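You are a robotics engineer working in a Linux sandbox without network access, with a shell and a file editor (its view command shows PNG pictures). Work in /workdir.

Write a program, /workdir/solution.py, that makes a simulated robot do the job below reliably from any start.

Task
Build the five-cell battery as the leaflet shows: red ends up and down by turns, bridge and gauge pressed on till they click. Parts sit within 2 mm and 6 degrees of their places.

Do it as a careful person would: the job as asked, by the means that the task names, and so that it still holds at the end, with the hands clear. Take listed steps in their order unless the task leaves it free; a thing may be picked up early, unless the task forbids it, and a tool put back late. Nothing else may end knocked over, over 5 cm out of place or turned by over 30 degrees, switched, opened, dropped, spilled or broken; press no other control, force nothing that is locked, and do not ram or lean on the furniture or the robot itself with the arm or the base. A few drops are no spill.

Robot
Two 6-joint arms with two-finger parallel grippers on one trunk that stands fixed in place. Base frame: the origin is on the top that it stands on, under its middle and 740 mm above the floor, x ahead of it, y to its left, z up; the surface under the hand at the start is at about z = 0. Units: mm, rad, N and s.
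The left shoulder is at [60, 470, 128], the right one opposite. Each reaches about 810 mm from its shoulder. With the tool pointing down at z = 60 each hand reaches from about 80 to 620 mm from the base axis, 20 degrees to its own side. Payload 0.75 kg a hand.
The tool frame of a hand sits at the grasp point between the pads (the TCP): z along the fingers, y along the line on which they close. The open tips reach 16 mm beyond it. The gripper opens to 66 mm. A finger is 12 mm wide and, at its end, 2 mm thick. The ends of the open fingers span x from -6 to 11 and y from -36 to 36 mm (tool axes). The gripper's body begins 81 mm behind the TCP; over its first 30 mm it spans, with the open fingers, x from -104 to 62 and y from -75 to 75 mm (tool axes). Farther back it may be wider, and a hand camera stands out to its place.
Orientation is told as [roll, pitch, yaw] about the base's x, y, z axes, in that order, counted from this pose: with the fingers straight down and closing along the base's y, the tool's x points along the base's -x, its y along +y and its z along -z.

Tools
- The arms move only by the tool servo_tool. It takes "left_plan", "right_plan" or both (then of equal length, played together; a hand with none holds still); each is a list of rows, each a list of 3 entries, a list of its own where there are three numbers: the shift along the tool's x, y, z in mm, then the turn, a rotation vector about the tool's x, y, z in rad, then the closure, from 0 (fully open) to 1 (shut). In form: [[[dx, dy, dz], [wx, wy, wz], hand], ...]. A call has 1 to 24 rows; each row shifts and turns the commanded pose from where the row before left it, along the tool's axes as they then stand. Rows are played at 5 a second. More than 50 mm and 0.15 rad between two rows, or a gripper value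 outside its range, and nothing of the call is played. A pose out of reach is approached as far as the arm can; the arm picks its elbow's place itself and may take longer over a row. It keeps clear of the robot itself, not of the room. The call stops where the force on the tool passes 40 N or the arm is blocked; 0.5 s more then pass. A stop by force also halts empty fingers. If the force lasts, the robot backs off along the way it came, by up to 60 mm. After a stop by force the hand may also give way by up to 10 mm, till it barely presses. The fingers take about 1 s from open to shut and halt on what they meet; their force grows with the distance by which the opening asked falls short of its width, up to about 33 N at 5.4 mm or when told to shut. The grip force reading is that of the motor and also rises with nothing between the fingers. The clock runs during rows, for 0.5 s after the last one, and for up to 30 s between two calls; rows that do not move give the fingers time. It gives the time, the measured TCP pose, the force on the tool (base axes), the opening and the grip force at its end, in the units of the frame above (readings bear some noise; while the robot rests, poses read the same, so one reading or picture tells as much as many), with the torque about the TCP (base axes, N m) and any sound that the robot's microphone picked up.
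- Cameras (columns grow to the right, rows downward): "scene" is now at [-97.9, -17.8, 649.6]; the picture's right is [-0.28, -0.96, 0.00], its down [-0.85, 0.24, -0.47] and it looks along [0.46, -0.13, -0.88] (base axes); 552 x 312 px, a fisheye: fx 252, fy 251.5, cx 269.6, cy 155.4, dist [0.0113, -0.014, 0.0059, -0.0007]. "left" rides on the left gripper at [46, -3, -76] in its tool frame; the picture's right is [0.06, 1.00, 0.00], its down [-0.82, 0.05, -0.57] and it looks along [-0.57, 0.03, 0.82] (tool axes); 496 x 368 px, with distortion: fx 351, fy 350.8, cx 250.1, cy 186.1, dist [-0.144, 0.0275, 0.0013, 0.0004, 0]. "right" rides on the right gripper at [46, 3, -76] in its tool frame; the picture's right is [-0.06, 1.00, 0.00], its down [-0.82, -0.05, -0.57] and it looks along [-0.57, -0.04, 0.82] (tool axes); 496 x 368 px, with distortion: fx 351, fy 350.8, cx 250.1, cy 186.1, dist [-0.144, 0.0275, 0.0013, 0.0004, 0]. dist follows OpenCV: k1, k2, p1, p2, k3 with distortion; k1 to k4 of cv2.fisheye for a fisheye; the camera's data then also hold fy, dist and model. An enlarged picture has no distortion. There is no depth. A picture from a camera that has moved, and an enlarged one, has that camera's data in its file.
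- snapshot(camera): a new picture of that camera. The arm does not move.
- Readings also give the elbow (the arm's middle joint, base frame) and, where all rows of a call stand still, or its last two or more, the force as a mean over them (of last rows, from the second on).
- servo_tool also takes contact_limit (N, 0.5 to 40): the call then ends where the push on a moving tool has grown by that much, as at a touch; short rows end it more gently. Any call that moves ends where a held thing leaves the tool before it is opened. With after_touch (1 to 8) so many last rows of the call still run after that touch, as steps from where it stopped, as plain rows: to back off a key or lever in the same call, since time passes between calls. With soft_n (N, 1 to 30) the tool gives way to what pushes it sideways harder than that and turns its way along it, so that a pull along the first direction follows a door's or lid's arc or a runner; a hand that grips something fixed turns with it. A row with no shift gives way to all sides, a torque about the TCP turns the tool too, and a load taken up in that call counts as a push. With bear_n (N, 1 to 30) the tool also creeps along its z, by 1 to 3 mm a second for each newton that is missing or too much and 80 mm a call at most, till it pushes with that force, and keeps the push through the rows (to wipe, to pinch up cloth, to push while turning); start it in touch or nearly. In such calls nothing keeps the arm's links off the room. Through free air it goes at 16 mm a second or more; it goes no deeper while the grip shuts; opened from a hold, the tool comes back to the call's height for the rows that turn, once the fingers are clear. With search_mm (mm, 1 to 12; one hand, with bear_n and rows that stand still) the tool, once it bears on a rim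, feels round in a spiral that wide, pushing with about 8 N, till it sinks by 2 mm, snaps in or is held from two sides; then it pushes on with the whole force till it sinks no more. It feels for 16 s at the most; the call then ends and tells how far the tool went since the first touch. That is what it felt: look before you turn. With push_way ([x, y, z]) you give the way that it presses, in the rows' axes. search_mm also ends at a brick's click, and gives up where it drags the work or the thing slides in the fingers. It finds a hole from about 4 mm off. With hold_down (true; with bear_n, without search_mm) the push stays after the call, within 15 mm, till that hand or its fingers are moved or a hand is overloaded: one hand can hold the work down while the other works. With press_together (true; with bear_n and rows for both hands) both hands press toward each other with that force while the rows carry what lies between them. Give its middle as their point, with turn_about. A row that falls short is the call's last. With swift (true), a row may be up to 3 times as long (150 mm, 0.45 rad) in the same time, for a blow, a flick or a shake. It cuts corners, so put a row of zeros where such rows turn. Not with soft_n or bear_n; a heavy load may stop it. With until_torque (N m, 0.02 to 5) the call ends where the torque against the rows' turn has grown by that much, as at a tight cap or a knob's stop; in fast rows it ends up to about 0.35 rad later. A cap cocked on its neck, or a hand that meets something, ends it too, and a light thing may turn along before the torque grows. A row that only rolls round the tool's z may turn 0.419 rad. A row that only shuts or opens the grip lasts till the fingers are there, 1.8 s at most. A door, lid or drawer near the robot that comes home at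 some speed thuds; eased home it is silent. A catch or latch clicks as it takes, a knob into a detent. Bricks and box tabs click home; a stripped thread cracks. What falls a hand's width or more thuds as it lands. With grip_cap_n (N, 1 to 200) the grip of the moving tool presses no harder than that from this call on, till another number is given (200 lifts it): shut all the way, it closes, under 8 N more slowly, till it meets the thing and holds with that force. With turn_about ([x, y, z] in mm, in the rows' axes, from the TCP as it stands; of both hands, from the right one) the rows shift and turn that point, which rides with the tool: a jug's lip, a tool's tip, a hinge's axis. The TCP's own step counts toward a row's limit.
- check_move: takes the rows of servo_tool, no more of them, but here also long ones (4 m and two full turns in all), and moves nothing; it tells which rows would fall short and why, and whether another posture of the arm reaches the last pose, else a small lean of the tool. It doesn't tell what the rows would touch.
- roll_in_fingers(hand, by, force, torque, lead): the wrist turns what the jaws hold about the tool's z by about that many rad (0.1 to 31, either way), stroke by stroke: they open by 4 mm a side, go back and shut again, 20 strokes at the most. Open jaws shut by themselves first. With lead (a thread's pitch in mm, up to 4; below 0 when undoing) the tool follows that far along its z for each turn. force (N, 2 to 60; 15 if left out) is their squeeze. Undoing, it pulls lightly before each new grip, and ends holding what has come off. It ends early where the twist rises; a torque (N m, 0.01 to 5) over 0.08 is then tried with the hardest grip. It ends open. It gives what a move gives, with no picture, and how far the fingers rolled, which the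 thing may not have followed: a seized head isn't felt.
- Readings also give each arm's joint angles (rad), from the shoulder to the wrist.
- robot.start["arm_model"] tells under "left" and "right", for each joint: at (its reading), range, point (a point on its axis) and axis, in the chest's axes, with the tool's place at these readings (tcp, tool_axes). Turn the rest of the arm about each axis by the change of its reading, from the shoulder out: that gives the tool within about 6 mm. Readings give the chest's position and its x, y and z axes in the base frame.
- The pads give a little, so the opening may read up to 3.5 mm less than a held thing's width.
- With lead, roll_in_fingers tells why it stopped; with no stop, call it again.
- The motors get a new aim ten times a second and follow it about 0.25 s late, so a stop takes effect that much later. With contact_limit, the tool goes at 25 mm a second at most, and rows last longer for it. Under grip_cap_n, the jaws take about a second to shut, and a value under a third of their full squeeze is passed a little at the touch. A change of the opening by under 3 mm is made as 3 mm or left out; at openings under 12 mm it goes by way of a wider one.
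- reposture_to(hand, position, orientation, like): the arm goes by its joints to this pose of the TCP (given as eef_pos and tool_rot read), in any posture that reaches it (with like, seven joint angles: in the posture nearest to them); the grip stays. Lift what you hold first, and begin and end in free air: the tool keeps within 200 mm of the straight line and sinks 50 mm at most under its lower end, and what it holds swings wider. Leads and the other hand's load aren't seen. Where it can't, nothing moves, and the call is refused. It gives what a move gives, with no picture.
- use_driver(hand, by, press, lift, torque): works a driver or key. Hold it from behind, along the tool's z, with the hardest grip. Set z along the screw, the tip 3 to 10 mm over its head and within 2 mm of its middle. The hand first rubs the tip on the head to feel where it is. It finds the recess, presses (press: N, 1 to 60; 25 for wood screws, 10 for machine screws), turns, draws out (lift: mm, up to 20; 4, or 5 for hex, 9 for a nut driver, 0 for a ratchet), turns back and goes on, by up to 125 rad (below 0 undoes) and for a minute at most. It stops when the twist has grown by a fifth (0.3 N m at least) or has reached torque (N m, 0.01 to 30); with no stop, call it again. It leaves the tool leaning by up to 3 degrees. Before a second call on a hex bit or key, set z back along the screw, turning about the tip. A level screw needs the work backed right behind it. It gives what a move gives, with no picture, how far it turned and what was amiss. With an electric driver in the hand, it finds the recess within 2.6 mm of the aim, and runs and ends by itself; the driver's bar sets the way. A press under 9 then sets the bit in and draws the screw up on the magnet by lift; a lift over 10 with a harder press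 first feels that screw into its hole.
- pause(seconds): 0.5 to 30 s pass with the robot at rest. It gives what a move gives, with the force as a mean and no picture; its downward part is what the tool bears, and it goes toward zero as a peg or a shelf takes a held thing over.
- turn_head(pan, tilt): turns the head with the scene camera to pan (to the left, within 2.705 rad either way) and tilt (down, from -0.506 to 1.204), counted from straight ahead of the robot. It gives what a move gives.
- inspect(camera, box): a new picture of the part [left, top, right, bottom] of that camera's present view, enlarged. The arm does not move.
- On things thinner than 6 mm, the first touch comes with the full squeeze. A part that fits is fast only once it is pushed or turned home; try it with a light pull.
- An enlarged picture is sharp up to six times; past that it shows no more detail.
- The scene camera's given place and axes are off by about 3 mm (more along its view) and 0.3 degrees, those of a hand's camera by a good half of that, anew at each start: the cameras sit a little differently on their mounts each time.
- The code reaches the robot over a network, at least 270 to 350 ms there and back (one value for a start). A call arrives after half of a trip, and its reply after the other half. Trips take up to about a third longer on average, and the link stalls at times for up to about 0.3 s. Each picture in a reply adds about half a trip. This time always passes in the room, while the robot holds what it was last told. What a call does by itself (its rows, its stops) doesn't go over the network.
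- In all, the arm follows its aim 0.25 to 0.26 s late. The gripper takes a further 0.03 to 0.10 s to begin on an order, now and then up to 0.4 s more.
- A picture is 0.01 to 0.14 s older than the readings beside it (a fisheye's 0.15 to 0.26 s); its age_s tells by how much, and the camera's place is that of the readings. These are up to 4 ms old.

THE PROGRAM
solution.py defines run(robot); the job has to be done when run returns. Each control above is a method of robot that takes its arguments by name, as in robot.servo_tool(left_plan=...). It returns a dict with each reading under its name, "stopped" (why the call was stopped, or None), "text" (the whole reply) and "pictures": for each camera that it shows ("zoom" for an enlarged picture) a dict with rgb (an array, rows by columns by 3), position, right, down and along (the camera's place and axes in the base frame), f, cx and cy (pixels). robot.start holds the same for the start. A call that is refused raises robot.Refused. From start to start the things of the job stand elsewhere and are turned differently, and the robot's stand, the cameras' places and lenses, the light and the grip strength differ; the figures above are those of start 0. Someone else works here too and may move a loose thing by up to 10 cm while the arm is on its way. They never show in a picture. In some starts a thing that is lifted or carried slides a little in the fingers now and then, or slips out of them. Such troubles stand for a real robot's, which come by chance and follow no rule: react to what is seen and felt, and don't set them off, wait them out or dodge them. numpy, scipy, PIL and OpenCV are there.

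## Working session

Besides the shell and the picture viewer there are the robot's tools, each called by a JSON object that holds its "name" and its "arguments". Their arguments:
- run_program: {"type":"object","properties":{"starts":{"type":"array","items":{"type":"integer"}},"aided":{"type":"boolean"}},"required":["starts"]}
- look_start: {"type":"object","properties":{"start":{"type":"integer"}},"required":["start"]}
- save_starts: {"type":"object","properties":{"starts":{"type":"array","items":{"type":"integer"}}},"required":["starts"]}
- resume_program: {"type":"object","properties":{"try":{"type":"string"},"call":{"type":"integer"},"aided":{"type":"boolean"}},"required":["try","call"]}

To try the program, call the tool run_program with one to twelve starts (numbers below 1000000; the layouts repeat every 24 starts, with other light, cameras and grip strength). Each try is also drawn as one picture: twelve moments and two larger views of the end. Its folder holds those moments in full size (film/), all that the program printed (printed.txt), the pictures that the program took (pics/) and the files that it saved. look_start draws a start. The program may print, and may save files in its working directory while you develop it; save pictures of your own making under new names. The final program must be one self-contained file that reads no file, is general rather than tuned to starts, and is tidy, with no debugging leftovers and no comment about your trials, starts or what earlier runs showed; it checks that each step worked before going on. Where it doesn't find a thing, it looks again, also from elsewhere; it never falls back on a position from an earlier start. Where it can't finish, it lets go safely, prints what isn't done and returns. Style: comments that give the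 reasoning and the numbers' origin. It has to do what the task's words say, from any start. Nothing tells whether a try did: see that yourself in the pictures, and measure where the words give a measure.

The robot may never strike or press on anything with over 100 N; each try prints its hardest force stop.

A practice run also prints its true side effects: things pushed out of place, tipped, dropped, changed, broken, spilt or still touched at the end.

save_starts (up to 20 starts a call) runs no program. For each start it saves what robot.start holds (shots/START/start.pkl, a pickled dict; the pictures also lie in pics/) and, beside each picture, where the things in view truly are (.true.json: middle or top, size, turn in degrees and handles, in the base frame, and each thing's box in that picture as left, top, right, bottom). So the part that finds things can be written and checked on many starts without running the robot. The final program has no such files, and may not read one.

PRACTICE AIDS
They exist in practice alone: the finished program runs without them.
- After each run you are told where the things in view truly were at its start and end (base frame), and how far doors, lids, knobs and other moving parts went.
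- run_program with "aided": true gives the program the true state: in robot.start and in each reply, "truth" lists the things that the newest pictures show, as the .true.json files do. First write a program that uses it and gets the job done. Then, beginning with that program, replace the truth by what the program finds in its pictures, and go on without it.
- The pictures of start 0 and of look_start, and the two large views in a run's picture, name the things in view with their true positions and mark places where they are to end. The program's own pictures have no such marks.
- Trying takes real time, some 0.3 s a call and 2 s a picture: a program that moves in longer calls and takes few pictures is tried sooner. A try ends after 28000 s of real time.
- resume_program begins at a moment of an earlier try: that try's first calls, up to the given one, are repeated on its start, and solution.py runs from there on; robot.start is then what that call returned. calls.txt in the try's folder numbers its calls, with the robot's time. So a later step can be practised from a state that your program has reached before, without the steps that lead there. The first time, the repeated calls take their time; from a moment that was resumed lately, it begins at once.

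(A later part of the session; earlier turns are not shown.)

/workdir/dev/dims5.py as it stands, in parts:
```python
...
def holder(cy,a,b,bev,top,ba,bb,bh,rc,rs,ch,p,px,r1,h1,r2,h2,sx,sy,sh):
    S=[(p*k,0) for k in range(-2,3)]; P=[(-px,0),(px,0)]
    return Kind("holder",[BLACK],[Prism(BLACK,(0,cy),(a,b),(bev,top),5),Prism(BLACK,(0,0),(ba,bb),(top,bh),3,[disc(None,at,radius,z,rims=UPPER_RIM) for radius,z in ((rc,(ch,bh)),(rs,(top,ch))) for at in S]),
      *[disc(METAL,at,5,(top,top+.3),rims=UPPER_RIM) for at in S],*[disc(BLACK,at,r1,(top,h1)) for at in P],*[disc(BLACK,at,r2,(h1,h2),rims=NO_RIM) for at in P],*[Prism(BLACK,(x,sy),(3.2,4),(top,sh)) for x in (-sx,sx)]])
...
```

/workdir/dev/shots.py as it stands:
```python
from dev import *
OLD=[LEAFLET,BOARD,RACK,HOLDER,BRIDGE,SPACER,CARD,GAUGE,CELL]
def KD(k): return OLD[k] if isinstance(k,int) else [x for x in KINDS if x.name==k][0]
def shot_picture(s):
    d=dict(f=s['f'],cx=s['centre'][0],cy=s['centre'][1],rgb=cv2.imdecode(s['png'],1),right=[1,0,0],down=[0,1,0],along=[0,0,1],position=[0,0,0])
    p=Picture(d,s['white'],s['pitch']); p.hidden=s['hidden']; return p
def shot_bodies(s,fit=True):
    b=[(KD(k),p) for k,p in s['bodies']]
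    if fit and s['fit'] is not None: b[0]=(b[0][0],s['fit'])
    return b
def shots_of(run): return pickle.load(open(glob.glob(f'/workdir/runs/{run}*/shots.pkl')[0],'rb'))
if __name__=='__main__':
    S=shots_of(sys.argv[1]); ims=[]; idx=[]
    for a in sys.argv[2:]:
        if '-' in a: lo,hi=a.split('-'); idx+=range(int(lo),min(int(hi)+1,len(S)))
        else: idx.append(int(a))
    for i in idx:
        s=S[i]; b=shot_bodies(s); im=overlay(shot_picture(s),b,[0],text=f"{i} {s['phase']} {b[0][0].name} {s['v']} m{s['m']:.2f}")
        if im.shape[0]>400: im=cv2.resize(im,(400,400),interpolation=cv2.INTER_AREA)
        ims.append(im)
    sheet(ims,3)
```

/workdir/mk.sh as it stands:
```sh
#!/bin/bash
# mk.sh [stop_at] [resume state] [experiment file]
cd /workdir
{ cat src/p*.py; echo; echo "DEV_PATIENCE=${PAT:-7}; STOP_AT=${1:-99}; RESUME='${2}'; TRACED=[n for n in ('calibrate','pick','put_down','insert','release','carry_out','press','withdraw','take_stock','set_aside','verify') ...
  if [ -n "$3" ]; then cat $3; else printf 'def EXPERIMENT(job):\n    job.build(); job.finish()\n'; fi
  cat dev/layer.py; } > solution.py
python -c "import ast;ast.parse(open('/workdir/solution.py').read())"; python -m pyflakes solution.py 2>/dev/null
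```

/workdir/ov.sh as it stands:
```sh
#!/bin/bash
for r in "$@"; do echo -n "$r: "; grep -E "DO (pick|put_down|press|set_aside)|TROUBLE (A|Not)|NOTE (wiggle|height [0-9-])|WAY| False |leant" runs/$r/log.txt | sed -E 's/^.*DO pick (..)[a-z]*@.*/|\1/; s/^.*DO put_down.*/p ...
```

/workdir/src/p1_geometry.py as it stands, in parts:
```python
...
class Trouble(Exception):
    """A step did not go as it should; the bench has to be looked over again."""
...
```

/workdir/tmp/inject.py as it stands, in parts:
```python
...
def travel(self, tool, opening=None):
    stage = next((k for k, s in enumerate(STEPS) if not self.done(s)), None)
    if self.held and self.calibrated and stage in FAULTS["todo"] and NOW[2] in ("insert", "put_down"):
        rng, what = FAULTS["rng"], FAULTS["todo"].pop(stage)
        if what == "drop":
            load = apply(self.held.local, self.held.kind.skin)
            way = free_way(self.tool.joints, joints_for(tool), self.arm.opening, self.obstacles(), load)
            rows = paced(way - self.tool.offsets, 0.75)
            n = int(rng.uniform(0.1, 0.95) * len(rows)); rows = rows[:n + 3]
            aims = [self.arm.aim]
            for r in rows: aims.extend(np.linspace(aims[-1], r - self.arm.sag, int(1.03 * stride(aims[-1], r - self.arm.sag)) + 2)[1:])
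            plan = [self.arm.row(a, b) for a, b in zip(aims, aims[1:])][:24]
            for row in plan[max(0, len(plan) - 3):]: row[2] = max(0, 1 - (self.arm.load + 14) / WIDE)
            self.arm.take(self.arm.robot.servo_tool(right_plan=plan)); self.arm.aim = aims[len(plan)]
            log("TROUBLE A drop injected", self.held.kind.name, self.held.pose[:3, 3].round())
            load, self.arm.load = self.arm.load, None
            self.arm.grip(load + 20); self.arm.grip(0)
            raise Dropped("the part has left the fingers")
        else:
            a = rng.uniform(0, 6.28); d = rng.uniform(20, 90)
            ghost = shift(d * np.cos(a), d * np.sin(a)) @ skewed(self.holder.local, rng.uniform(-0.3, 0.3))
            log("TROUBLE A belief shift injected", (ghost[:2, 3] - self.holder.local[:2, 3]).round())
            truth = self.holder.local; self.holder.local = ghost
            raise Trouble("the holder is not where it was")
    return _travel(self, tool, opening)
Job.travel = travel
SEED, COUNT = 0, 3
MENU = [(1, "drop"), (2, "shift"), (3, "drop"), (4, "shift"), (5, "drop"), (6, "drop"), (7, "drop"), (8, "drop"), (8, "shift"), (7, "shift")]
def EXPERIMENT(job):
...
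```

```bash
cd /workdir; ./ov.sh $(cd runs; ls -d 036*); grep -n "carry_out the gauge" runs/036_start55/log.txt | head -1; awk '/carry_out the gauge/{f=1} f' runs/036_start55/log.txt | grep -v "head \(cell\|rack\|parts\|leaflet\)" | cut -c1-175 | head -120; ls survey | head -30
```

```text
036_start49: |ca w 3.2 |ce -0.0 |ce 0.7 |ce pd 254s WAY tried 18 gaps [21 25 25 25 25 25 25 25 25 25 25 25 25 25 25 25 25 25 25 25 25] |ce w w 0.3 |ce 1.3 |ce w 1.4 |sp 0.5 |br 0.5 |ga 0.5 
036_start50: |ca 0.9 |ce pd |ce 0.4 |ce 0.4 |ce pd |ce 0.1 |ce 0.5 |ce 0.5 |sp 0.5 |br 0.7 |ga 600s #172 hand gauge False m0.81 600s : the gauge is not where it was. 611s #178 head gauge False m0.87 611s #179 head gauge False m0.19 |ga pd |ga pd |ga 1.6 
036_start51: |ca 0.3 |ce w -0.9 |ce 0.4 |ce pd |ce -0.4 |ce -0.3 |ce 0.0 |sp 0.0 |br 0.2 |ga 0.9 
036_start52: |ca 0.5 |ce -0.3 |ce 0.3 |ce pd |ce -0.2 |ce 0.1 |ce w w 0.3 |sp 1.0 532s #142 head cell False m0.40 |br 0.4 |ga 596s : the gauge has to be gripped in another way. |ga w 1.0 
036_start53: |ca -0.4 |ce 0.9 |ce pd |ce -0.4 |ce pd |ce w 0.2 |ce 0.6 |ce w 0.2 |sp -0.0 |br 0.8 |ga pd |ga -0.6 
036_start54: |ca 1.4 |ce 0.0 |ce pd 215s WAY tried 18 gaps [18 25 25 23 25 25 25 25 25 25 25 25 25 25 25] |ce 244s WAY tried 18 gaps [ 7 25 25 25 25 25 25 25 25 25 25 25 25 25 25 11] -0.2 |ce pd |ce -0.3 |ce 0.3 |ce 0.9 |sp 0.7 |br 3.8 |ga -1.1 
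036_start55: |ca 1.2 |ce -0.1 |ce w 0.5 232s #58 head cell False m0.61 |ce 0.3 |ce 0.3 |ce 1.0 398s #114 head cell False m0.63 |sp 0.3 |br 0.9 |ga w w 3.6 press 582s #190 hand gauge False m0.33 600s : the gauge did not click. press 633s : the gauge did not click. |ga w w 2.6 |ga 0.9 
036_start56: |ca 0.3 |ce -1.0 |ce -1.4 |ce 0.5 |ce 0.1 |ce -0.6 |sp 0.0 |br 492s : the part has left the fingers. 501s #160 head bridge False m0.27 |br 1.1 |ga 2.3 
036_start57: |ca 2.0 |ce -0.1 |ce -0.1 |ce -0.2 |ce w -0.0 |ce 0.2 |sp 0.6 |br 0.6 |ga pd |ga 2.0 
036_start58: |ca 1.4 |ce w -0.0 |ce pd |ce 0.0 |ce pd |ce -0.0 |ce 0.9 |ce 1.4 |sp 0.3 |br -0.9 |ga 0.8 
036_start59: |ca 0.2 |ce pd |ce -0.0 |ce pd |ce 0.1 |ce pd |ce w -1.4 |ce 0.8 |ce 0.3 |sp 0.5 |br 0.8 |ga 784s : a pose was out of reach. |ga w 3.6 
036_start60: |ca 0.4 |ce pd |ce w -1.2 |ce pd |ce w w -0.6 |ce pd |ce 0.3 |ce 0.6 |ce 0.9 |sp 0.0 |br 0.5 |ga pd |ga pd 857s WAY tried 16 gaps [11 18 25 25 25 25 25 24 25 25 25 25 25 25 25 25] |ga w 1.3 
464:503s c322 DO carry_out the gauge
503s c322 DO carry_out the gauge
503s c334 DO pick gauge@[ 200. -510.   11.] up[-0.04 -0.12  0.99] cost 5.8 skew 0 w34 at [0. 1. 1.] dir [ 0.    0.34 -0.94]
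513s c335     follow n12 at [ 223. -504.   71.] err [1.  2.3 1.9] dq [  0 -14   2  13  -1  -6] F [3.0, -1.3, -1.3] w 50.50
513s c336   #161 hand gauge True m0.73 q0.58 n82 moved [ 1.8 -0.4 -3.1] [-1.2  2.2  2.7] sig [3.6 3.2 1.4]
516s c337     follow n5 at [ 211. -501.   41.] err [-1.3  1.2 -2.4] dq [-2 11  3  7 -3 -2] F [0.5, 0.2, 0.6] w 50.50
516s c338   #162 hand gauge True m0.84 q0.75 n1 moved [-0.4 -0.2 -2.1] [ 0.2  1.3 -2.4] sig [0.8 1.  1.3]
518s c339     follow n3 at [ 214. -502.   46.] err [ 1.8 -0.4  1.8] dq [ 0 -9 -3  0  0  0] F [0.8, -0.2, -3.1] w 50.50
520s c340     follow n2 at [ 212. -502.   42.] err [-0.5  0.3 -1.7] dq [ 3 10  0 -1 -2  2] F [0.2, -0.6, 1.3] w 50.50
522s c341     follow n5 at [ 207. -502.   26.] err [-0.  -0.1 -0.4] dq [ 0  2  0  0 -1 -3] F [0.0, 0.2, 1.4] w 50.50
526s c343     follow n4 at [ 208. -502.   62.] err [ 1.  -0.1  1.1] dq [ 3 -9  1 -2 -3  3] F [0.8, -0.6, -3.2] w 33.00
526s c343 DO insert the gauge @[ 277. -181.   94.] up[-0.  0.  1.]
531s c344     follow n20 at [ 272. -176.  139.] err [ 2.5 -1.  -0.4] dq [  0   5  -2 -14   3   6] F [-1.8, -3.3, -1.3] w 32.90
531s c345   #163 head holder True m0.91 q0.87 n1 moved [-1.8  2.3 -4.3] [0.  0.2 0. ] sig [0.6 0.7 1.1]
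531s c345   #164 head bridge True m0.91 q0.94 n1 moved [ 0.7 -1.8  2.6] [-0.9 -0.3 -0.2] sig [0.6 0.7 1.1]
531s c345   #165 head gauge None m0.00 q0.00 n0 moved [0. 0. 0.] [0. 0. 0.] sig [1.7 2.9 3. ]
531s c346   #166 hand holder True m0.98 q0.98 n1 moved [ 0.1 -0.5 -0.6] [-0.  -0.   0.1] sig [2.  2.  1.8]
531s c346   #167 hand bridge True m0.96 q0.97 n1 moved [-0.1  0.1 -0.9] [-0.  -0.   0.2] sig [1.3 0.5 1.3]
531s c346   #168 hand gauge True m0.83 q0.72 n5 moved [ 0.  -0.2 -1.8] [-1.3  0.1 -0.2] sig [0.8 2.3 2.5]
534s c347     follow n2 at [ 270. -175.  140.] err [ 0.1 -0.4  1.2] dq [ 2 -5  2 -4 -1  2] F [-1.2, -2.2, -1.1] w 32.90
536s c348     follow n4 at [ 270. -176.  117.] err [ 0.2 -1.4 -0.6] dq [-2 -1  4 -1 -1 -1] F [0.1, 0.5, 1.3] w 32.90
536s c349   #169 head holder True m0.84 q0.74 n1 moved [-0.2  0.3 -0.1] [0.2 0.2 0. ] sig [0.7 0.8 1.1]
536s c349   #170 head bridge True m0.91 q0.97 n1 moved [ 1.9 -3.4  5.4] [-1.2 -0.1 -0.1] sig [0.6 0.7 1.1]
536s c349   #171 head gauge None m0.00 q0.00 n0 moved [0. 0. 0.] [0. 0. 0.] sig [0.9 1.3 2.7]
536s c350   #172 hand holder True m0.98 q0.98 n1 moved [0.  0.1 0. ] [ 0. -0.  0.] sig [0.7 0.5 0.9]
536s c350   #173 hand bridge True m0.91 q0.90 n1 moved [-0.1 -0.1  0. ] [-0.   0.   0.1] sig [0.5 0.3 0.8]
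536s c350   #174 hand gauge True m0.85 q0.81 n1 moved [-0.   0.7  0. ] [1.  0.2 0.1] sig [0.5 1.1 2.4]
539s c351     follow n3 at [ 269. -176.  113.] err [-0.1 -1.6 -0.4] dq [-2 -2  5  0  0 -1] F [1.8, 3.2, -0.4] w 32.90
541s c352     follow n2 at [ 270. -175.  114.] err [ 0.4 -0.7 -0.2] dq [-2 -2  3  0 -3 -2] F [-2.4, -4.3, -0.2] w 32.90
542s c353     follow n2 at [ 270. -174.  114.] err [1.  0.7 0.7] dq [-1  2 -5  0  2 -1] F [-1.3, -4.5, 1.0] w 32.90
544s c354     follow n2 at [ 269. -175.  114.] err [ 0.1 -0.1 -0.2] dq [ 0 -1  1  0 -2  1] F [1.9, 3.3, 0.3] w 32.90
544s c354 NOTE aim [-0.04  0.02  7.52]
545s c355     follow n2 at [ 269. -175.  113.] err [-0.  -0.   1.3] dq [ 1 -3 -1 -2  2  6] F [-4.3, -1.1, 17.7] w 32.90
545s c355 NOTE wiggle 7.05
550s c356     follow n18 at [ 269. -174.  112.] err [-0.2  0.4  0. ] dq [ 0 -1  0  2 -2 -5] F [-1.8, -3.1, -1.5] w 32.90
551s c357     follow n2 at [ 269. -174.  111.] err [-0.2  0.5  1.2] dq [ 5 -2 -1 -6  2  0] F [-2.2, 0.5, 15.4] w 32.90
551s c357 NOTE wiggle 4.68
556s c358     follow n18 at [ 271. -176.  110.] err [ 1.3 -1.4  0.4] dq [-6 -4  3  2 -3 -5] F [-1.5, -4.3, 0.7] w 32.90
558s c359     follow n2 at [ 270. -175.  110.] err [ 0.9 -0.9  2.2] dq [-1 -5  0 -4  3  0] F [-2.1, -4.6, 4.7] w 32.90
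559s c360     follow n2 at [ 270. -176.  110.] err [ 1.2 -1.2  3. ] dq [-1 -8  1 -7  3 -4] F [-0.7, -1.8, 16.6] w 32.90
559s c360 NOTE height 3.61 [-0.47  1.69  3.62]
560s c361     follow n2 at [ 271. -175.  110.] err [ 1.2 -1.   2.5] dq [-1 -6 -1 -5  3 -3] F [-2.3, -6.1, 5.5] w 32.90
562s c362     follow n3 at [ 271. -175.  109.] err [ 1.4 -1.   4.5] dq [  0 -10  -1  -8   5  -3] F [-1.6, -4.6, 14.3] w 32.90
564s c363     follow n3 at [ 271. -175.  109.] err [ 1.5 -0.9  6.9] dq [  0 -13  -6  -8  12  -6] F [-0.7, -4.2, 18.4] w 32.90
566s c364     follow n3 at [ 271. -176.  108.] err [ 2.  -1.   8.5] dq [ -1 -16  -8  -8  15  -8] F [-2.1, -4.0, 22.0] w 32.90
567s c365     follow n4 at [ 271. -176.  108.] err [ 2.  -1.1 10.6] dq [  0 -22  -6 -11  14  -6] F [-3.1, -3.6, 28.3] w 32.90
569s c366     follow n4 at [ 271. -176.  108.] err [ 2.  -1.1 11.7] dq [  0 -25  -7 -11  15  -7] F [-3.9, -2.4, 28.3] w 32.90
569s c367   #175 head holder True m0.91 q0.88 n1 moved [-2.1  0.7 -1.2] [0.1 0.1 0.6] sig [1.1 1.2 1. ]
569s c367   #176 head bridge True m0.91 q0.96 n1 moved [ 1.5 -3.7  5.7] [-1.2 -0.2  0.3] sig [0.6 0.7 1.1]
569s c367   #177 head gauge None m0.00 q0.00 n0 moved [0. 0. 0.] [0. 0. 0.] sig [0.8 1.3 2.6]
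569s c368   #178 hand holder True m0.98 q0.98 n1 moved [-0.  -0.2  0. ] [ 0.  -0.   0.3] sig [0.6 0.5 0.7]
569s c368   #179 hand bridge True m0.93 q0.97 n1 moved [-0.3 -0.  -0.2] [-0.1 -0.   0. ] sig [0.6 0.2 0.6]
569s c368   #180 hand gauge True m0.86 q0.83 n1 moved [-0.1  0.3  1. ] [-0.4 -0.3  0.2] sig [0.5 1.1 2.3]
569s c368 NOTE height after look 2.27 [-0.63  2.11  2.28]
569s c368 DO release
572s c369     follow n2 at [ 271. -176.  108.] err [-0.4 -0.5  0.4] dq [-2 -4  3  5 -2 -4] F [-0.5, 1.4, 2.1] w 32.90
575s c371     follow n5 at [ 262. -163.  151.] err [-0.7  0.3  0.4] dq [ 1 -2  1  2 -1  0] F [-0.1, 0.1, -2.1] w 40.90
575s c371 DO verify the gauge gauge@[ 280. -182.   97.] up[-0.01 -0.02  1.  ]
575s c372   #181 head holder True m0.84 q0.73 n1 moved [-0.5  0.2  0.2] [0.2 0.2 0.2] sig [1.1 1.2 1. ]
575s c372   #182 head bridge True m0.92 q0.96 n1 moved [ 1.5 -2.8  4.4] [-0.9 -0.2 -0. ] sig [0.8 0.9 1.1]
575s c372   #183 head gauge None m0.00 q0.00 n0 moved [0. 0. 0.] [0. 0. 0.] sig [1.6 1.7 1.8]
575s c373   #184 hand holder True m0.95 q0.95 n1 moved [-0.1 -0.1 -0.1] [-0.  0.  0.] sig [0.8 0.7 0.7]
575s c373   #185 hand bridge True m0.98 q0.98 n1 moved [ 0.1 -0.1 -0. ] [0.3 0.  0.1] sig [0.5 0.3 0.6]
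575s c373   #186 hand gauge True m0.70 q0.56 n8 moved [-0.3  1.1  0.9] [-0.6 -0.2 -0.1] sig [1.5 1.5 1.6]
575s c373 NOTE seat error [-0.3   0.95  0.06 -0.01 -0.   -0.  ]
575s c373 DO press the gauge
582s c374     follow n16 at [ 279. -175.  144.] err [-0.   0.4  0.9] dq [ 0 -3  1  1 -3 -1] F [2.2, 4.2, 1.0] w 0.00
582s c375   #187 head holder True m0.93 q0.87 n1 moved [-1.6  2.2 -4.2] [0.2 0.2 0. ] sig [0.5 0.6 1. ]
582s c375   #188 head gauge True m0.68 q0.60 n2 moved [ 1.7 -3.4  6.4] [0.2 1.8 1.2] sig [0.5 0.7 1.1]
582s c376   #189 hand holder True m0.89 q0.89 n1 moved [-0.1  0.3  0.4] [-0.   0.  -0.1] sig [1.5 1.3 1.2]
582s c376   #190 hand gauge False m0.33 q0.13 n5 moved [-0.6 -0.2 -0.3] [ 0.1 -0.2  0.2] sig [0.7 0.4 0.9]
585s c377     follow n3 at [ 280. -176.  125.] err [ 0.6 -0.3 -1.4] dq [-2  5 -1  1  1 -2] F [0.8, -0.7, 1.8] w 0.00
587s c378     follow n2 at [ 280. -177.  124.] err [ 0.6 -0.7  0.6] dq [-2 -3  2  0 -2 -1] F [2.6, 3.1, 0.3] w 0.00
588s c379     follow n2 at [ 279. -177.  124.] err [ 0.1 -0.6  2.3] dq [-1 -4 -2 -2  6  0] F [0.2, -0.8, 6.2] w 0.00
590s c380     follow n2 at [ 279. -177.  123.] err [ 0.1 -0.5  4.5] dq [-1 -7 -7  0 12 -1] F [-2.0, -5.4, 13.2] w 0.00
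591s c381     follow n3 at [ 279. -177.  123.] err [ 0.1 -0.4  6.9] dq [ -1 -11 -10  -1  16   0] F [-2.9, -5.1, 20.2] w 0.00
593s c382     follow n3 at [ 279. -176.  123.] err [ 0.2 -0.4  9.4] dq [ -1 -17 -11   0  19  -1] F [-3.6, -5.9, 22.9] w 0.00
595s c383     follow n4 at [ 279. -176.  123.] err [ 0.2 -0.4 11.2] dq [  0 -25  -7  -2  13   1] F [-3.3, -6.6, 26.8] w 0.00
597s c384     follow n4 at [ 279. -176.  123.] err [ 0.2 -0.3 12.4] dq [ -1 -27 -10   0  17  -2] F [-3.2, -6.3, 25.2] w 0.00
599s c385     follow n5 at [ 279. -176.  169.] err [-0.6  0.3  1. ] dq [ 3 -2 -1 -3  2 11] F [0.7, 0.1, -2.2] w 0.00
600s c386 TROUBLE A setback: the gauge did not click.
600s c386 STATE c386 after call 386
600s c386 DO withdraw
604s c387     follow n11 at [ 300. -474.  262.] err [-1.3  0.1  1.7] dq [ -7 -11   4   8  -4  -5] F [3.9, 0.2, 1.9] w 30.00
604s c387 DO take_stock
604s c391   #194 head holder True m0.94 q0.88 n1 moved [-2.3  2.4 -5.1] [0.5 0.4 0.2] sig [3.  3.1 1. ]
604s c392   #195 head gauge True m0.74 q0.71 n3 moved [ 0.9 -2.6  5.4] [-0.2  0.7  0.6] sig [0.8 0.9 1. ]
604s c392 STATE c392 after call 392
604s c392 offsets deg [ 1.03 -0.02 -0.08 -2.98  0.25 -0.22] mount [ 0.29 -0.09 -1.16]
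604s c392 DO carry_out the gauge
604s c392 DO press the gauge
611s c393     follow n11 at [ 279. -173.  141.] err [-0.6  2.2 -2.1] dq [  5  14 -10   1   8   6] F [-1.0, -2.7, 0.3] w 0.00
611s c394   #196 head holder True m0.88 q0.77 n1 moved [-0.8  1.6 -3.4] [ 0.1  0.1 -0.1] sig [0.5 0.6 1. ]
611s c394   #197 head gauge True m0.76 q0.74 n2 moved [ 2.4 -4.2  7.4] [-0.   0.4  0.3] sig [0.7 0.8 1. ]
611s c395   #198 hand holder True m0.79 q0.79 n32 moved [0.3 0.  0.4] [-0.1 -0.  -0.2] sig [1.9 1.6 1.7]
611s c395   #199 hand gauge True m0.61 q0.46 n9 moved [0.3 0.7 3.1] [-0.  -0.1  0.1] sig [0.9 0.6 1.3]
616s c396     follow n3 at [ 278. -176.  125.] err [-2.2 -0.8 -1.8] dq [ 1 -2  9  4 -3  0] F [0.5, 1.1, 0.6] w 0.00
617s c397     follow n2 at [ 280. -176.  126.] err [-0.5  0.  -0.4] dq [ 1 -1  2  0 -2  2] F [-1.7, -1.7, -0.6] w 0.00
619s c398     follow n2 at [ 280. -176.  124.] err [-0.6 -0.9 -0.1] dq [ 0 -4  6  0 -3  0] F [-0.4, 0.7, 0.9] w 0.00
620s c399     follow n2 at [ 280. -176.  123.] err [-0.3 -0.2  1.8] dq [ 0 -5  1  1  1 -1] F [-1.5, -4.2, 5.9] w 0.00
622s c400     follow n2 at [ 280. -176.  123.] err [-0.1 -0.   4. ] dq [ 0 -8 -4 -1  6  2] F [-0.4, -1.3, 15.2] w 0.00
624s c401     follow n3 at [ 280. -176.  123.] err [-0.1 -0.   6.5] dq [  0 -14  -5   0   9   2] F [-0.8, -3.9, 17.3] w 0.00
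625s c402     follow n3 at [ 280. -176.  123.] err [-0.   0.   8.9] dq [  0 -18  -8  -1  13   2] F [-3.2, -5.2, 20.6] w 0.00
627s c403     follow n4 at [ 280. -176.  123.] err [-0.1  0.  11.3] dq [  0 -24  -9   0  15   0] F [-4.6, -6.9, 24.0] w 0.00
629s c404     follow n4 at [ 280. -176.  123.] err [ 0.   0.  12.5] dq [  0 -29  -7  -1  13   2] F [-2.7, -6.0, 26.9] w 0.00
631s c405     follow n5 at [ 280. -174.  169.] err [-0.6  1.6  1.2] dq [ 5  1 -5 -2  2  8] F [0.5, 0.4, -2.1] w 0.00
633s c406 TROUBLE A setback: the gauge did not click.
633s c406 STATE c406 after call 406
633s c406 DO withdraw
636s c407     follow n11 at [ 300. -473.  263.] err [-1.   0.8  2.9] dq [ -5 -12   1  10  -3  -7] F [3.3, 0.3, 0.9] w 30.00
636s c407 DO take_stock
636s c411   #203 head holder True m0.88 q0.77 n1 moved [-1.7  1.9 -4.4] [0.5 0.4 0. ] sig [3.  3.1 0.9]
636s c412   #204 head gauge True m0.77 q0.74 n3 moved [ 1.4 -3.5  6.3] [-0.3  0.1 -0.2] sig [1.1 1.1 1. ]
636s c412 STATE c412 after call 412
636s c412 offsets deg [ 1.09  0.01 -0.06 -3.03  0.23 -0.18] mount [ 0.31 -0.16 -1.13]
636s c412 DO carry_out the gauge
636s c412 DO pick gauge@[ 281. -179.   94.] up[ 0.01 -0.01  1.  ] cost 6.6 skew 0 w17.8 at [-0.  0. -0.] dir [-0.  0. -1.]
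644s c413     follow n11 at [ 279. -171.  152.] err [-2.   4.  -2.7] dq [10 14 -9  1  4 15] F [-0.7, -1.6, -0.4] w 34.00
644s c414   #205 hand gauge True m0.71 q0.64 n39 moved [1.3 2.6 5.2] [-0.   0.3  0.2] sig [3.  3.  2.1]
648s c415     follow n4 at [ 282. -180.  128.] err [-1.  -2.5 -0.6] dq [-3 -6 10  2 -2 -1] F [-0.9, 0.1, 1.6] w 34.00
648s c416   #206 hand gauge True m0.68 q0.48 n19 moved [ 1.1 -0.4  3.5] [ 0.1 -0.9 -0.3] sig [0.8 0.6 2. ]
0.pkl
1.pkl
10.pkl
11.pkl
12.pkl
13.pkl
14.pkl
15.pkl
16.pkl
17.pkl
18.pkl
19.pkl
2.pkl
20.pkl
21.pkl
22.pkl
23.pkl
3.pkl
4.pkl
5.pkl
6.pkl
7.pkl
8.pkl
9.pkl
```

```bash
cd /workdir; awk '/carry_out the gauge/{f=1} f' runs/036_start55/log.txt | sed -n '120,300p' | grep -v "head \|hand holder\|STATE\|offsets" | cut -c1-150 | awk 'NR>3' | grep -v "follow.*F \[[^]]*, -\?[0-4]\.[0-9]\]" | head -70; cd dev; python shots.py 036_start55 174 180 186 190 199 206
```

```text
644s c414   #205 hand gauge True m0.71 q0.64 n39 moved [1.3 2.6 5.2] [-0.   0.3  0.2] sig [3.  3.  2.1]
648s c416   #206 hand gauge True m0.68 q0.48 n19 moved [ 1.1 -0.4  3.5] [ 0.1 -0.9 -0.3] sig [0.8 0.6 2. ]
658s c421 DO insert the gauge @[ 280. -179.   94.] up[ 0.   -0.01  1.  ]
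660s c424   #211 hand bridge True m0.94 q0.96 n1 moved [ 0.2 -0.   0. ] [-0.  -0.2 -0.1] sig [0.9 0.4 1.5]
660s c424   #212 hand gauge True m0.94 q0.95 n1 moved [ 0.5 -0.2 -0. ] [-0.1  0.8 -0.7] sig [0.8 0.7 1.7]
664s c427   #217 hand bridge True m0.96 q0.98 n1 moved [-0.2  0.1  0.2] [ 0.  -0.1  0.1] sig [0.5 0.3 0.8]
664s c427   #218 hand gauge True m0.86 q0.80 n14 moved [ 0.5 -0.3  4.7] [-3.   7.9  1.8] sig [4.4 1.2 2.9]
674s c431 NOTE aim [-0.08  0.03  6.8 ]
676s c433     follow n2 at [ 281. -175.  112.] err [0.1 0.4 1.3] dq [ 1 -3 -1  0  0  0] F [-1.3, -2.1, 13.5] w 16.80
676s c433 NOTE wiggle 5.11
682s c435     follow n2 at [ 281. -175.  112.] err [-0.4  0.   2.1] dq [ 0 -5 -1  2  3 -6] F [-4.4, -4.9, 13.1] w 16.80
682s c435 NOTE wiggle 4.49
690s c438     follow n2 at [ 281. -174.  110.] err [-0.5  1.   2.7] dq [ 3 -7 -1 -1  0  4] F [-2.5, -0.6, 12.8] w 16.80
690s c438 NOTE height 2.68 [-0.31 -1.16  2.67]
692s c439     follow n2 at [ 281. -174.  110.] err [-0.4  1.   2.5] dq [ 2 -6 -1  2 -1  2] F [-3.6, -1.5, 6.9] w 16.80
693s c440     follow n3 at [ 281. -174.  110.] err [-0.5  1.1  4.9] dq [ 2 -9 -6  2  7  1] F [-4.3, -2.7, 19.6] w 16.80
695s c441     follow n3 at [ 281. -174.  110.] err [-0.2  1.   7.4] dq [  1 -16  -6   2   8   0] F [-7.0, -4.4, 23.6] w 16.80
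697s c442     follow n4 at [ 281. -174.  109.] err [0.1 1.3 9.2] dq [  3 -19  -8  -2   9   1] F [-4.7, -5.3, 21.0] w 16.90
698s c443     follow n4 at [ 282. -174.  108.] err [ 0.3  1.5 10.8] dq [  3 -25  -6  -2   7   0] F [-6.9, -7.5, 26.5] w 16.80
700s c444     follow n4 at [ 282. -174.  109.] err [ 0.3  1.5 12. ] dq [  2 -27  -8  -1   9   1] F [-6.8, -6.5, 27.6] w 16.80
700s c446   #223 hand bridge True m0.96 q0.97 n1 moved [-0.5 -0.1 -0.3] [ 0.1 -0.1 -0.1] sig [0.5 0.3 0.7]
700s c446   #224 hand gauge True m0.95 q0.95 n1 moved [-1.1  0.1 -0.1] [ 1.2  1.5 -0.3] sig [1.4 0.5 1.6]
700s c446 NOTE height after look 1.26 [-0.5  -0.14  1.27]
700s c446 DO release
703s c447     follow n2 at [ 282. -174.  109.] err [-0.1 -0.2  0.6] dq [ 0 -3  2 -1 -2  2] F [-0.8, 0.8, 5.9] w 16.80
707s c449 DO verify the gauge gauge@[ 281. -177.   96.] up[-0.04 -0.02  1.  ]
707s c451   #229 hand bridge True m0.94 q0.93 n1 moved [ 0.1 -0.1  0.1] [ 0.1 -0.1 -0.1] sig [0.5 0.2 0.6]
707s c451   #230 hand gauge True m0.97 q0.98 n1 moved [ 0.5 -0.7  1.1] [ 0.4 -0.4  0.1] sig [0.9 1.  1.4]
707s c451 NOTE seat error [-0.16 -0.06  1.11 -0.   -0.01  0.01]
707s c451 DO pick gauge@[ 281. -177.   94.] up[ 0. -0.  1.] cost 5.8 skew 0 w34 at [ 0.  0. -0.] dir [ 0.  0. -1.]
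714s c453   #231 hand gauge True m0.88 q0.77 n1 moved [ 0.3 -1.6  0.6] [-2.5 -0.   0.5] sig [2.8 2.8 1.5]
717s c455   #232 hand gauge True m0.88 q0.77 n1 moved [-0.1 -0.2  0.5] [-1.1  0.2 -0. ] sig [0.5 0.7 1.5]
725s c459 DO insert the gauge @[ 281. -177.   94.] up[ 0. -0.  1.]
734s c463   #237 hand bridge True m0.98 q0.98 n1 moved [ 0.2  0.4 -0.3] [-0.1  0.2  0. ] sig [0.4 0.3 1.1]
734s c463   #238 hand gauge True m0.98 q0.97 n1 moved [-0.3 -0.7 -0.9] [1.1 0.2 0.3] sig [0.6 1.6 1.9]
737s c466   #243 hand bridge True m0.95 q0.93 n1 moved [ 0.1  0.1 -0.3] [-0.   0.1  0. ] sig [0.3 0.3 0.6]
737s c466   #244 hand gauge True m0.99 q0.97 n1 moved [-0.  -0.7 -0.6] [ 0.1 -0.   0.1] sig [0.3 0.8 1.2]
751s c474 NOTE aim [0.18 1.14 7.81]
760s c480     follow n2 at [ 279. -177.  109.] err [0.7 0.1 2. ] dq [ 0 -4 -2 -2  1  5] F [-0.2, -1.9, 8.0] w 32.90
760s c480 NOTE height 0.97 [ 0.74 -0.3   0.98]
761s c481     follow n2 at [ 279. -177.  109.] err [0.7 0.1 2.2] dq [ 0 -6  0 -3 -2  6] F [-0.4, -1.2, 12.3] w 32.90
763s c482 TEXT servo_tool ['heard: snap']
763s c482     follow n2 at [ 279. -177.  108.] err [ 0.4 -0.1  3.8] dq [  0 -10   0  -2   1   2] F [-0.9, -3.0, 18.2] w 32.90
763s c482 DO release
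768s c485 DO verify the gauge gauge@[ 281. -177.   94.] up[-0.   -0.01  1.  ]
768s c487   #249 hand bridge True m0.91 q0.89 n1 moved [-0.1  0.  -0.1] [0.  0.1 0. ] sig [0.3 0.2 0.5]
768s c487   #250 hand gauge True m0.94 q0.97 n1 moved [ 0.3  0.  -0.4] [-1.1  0.2  0. ] sig [0.7 0.9 1.3]
768s c487 NOTE seat error [ 0.08  0.15  0.62 -0.01 -0.01 -0.  ]
768s c487 DO withdraw
773s c488 TROUBLE The battery is built; bridge and gauge have clicked.
773s c488 END real 993.23 cpu 80.81
```

View /workdir/tmp/a.png

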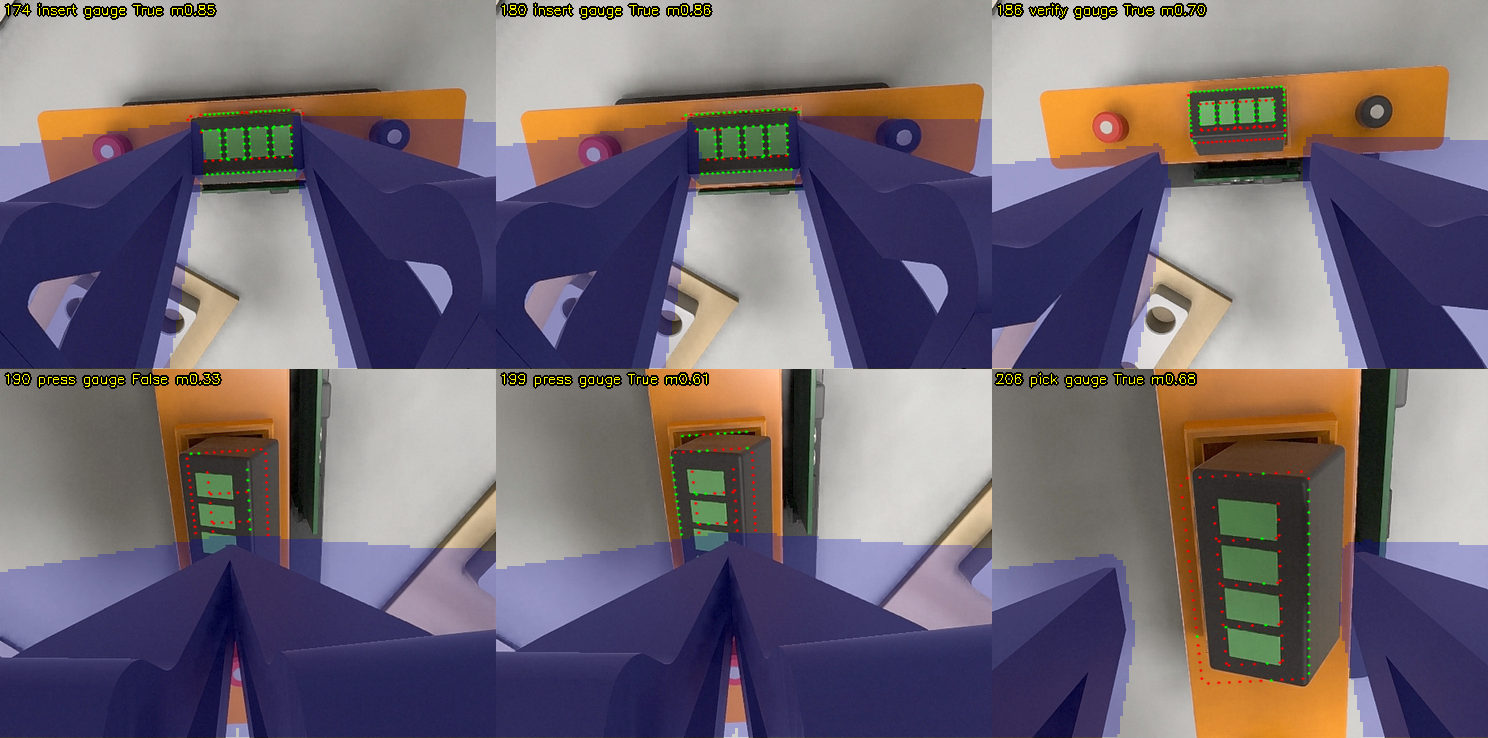

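```bash
cd /workdir; cp -r src bak/src_f; python - <<'EOF'
import re
s=open('tmp/inject.py').read()
s=s.replace("SEED, COUNT = 0, 3","SEED, COUNT = 1, 3")
s=s.replace("""            truth = self.holder.local; self.holder.local = ghost
            raise Trouble("the holder is not where it was")""","""            self.holder.local = ghost
            raise Trouble("the holder is not where it was")""")
s=s.replace('MENU = [(1, "drop"), (2, "shift"), (3, "drop"), (4, "shift"), (5, "drop"), (6, "drop"), (7, "drop"), (8, "drop"), (8, "shift"), (7, "shift")]',
 'MENU = [(1, "shift"), (2, "drop"), (3, "shift"), (4, "drop"), (5, "shift"), (6, "shift"), (6, "drop"), (7, "drop"), (8, "drop"), (8, "shift"), (7, "shift")]')
open('tmp/inject.py','w').write(s)
EOF
PAT=14 ./mk.sh 99 "" tmp/inject.py; awk 'length>120' src/p*.py | wc -l;  awk 'length>130' src/p*.py | wc -l
```

```text
37
7
```

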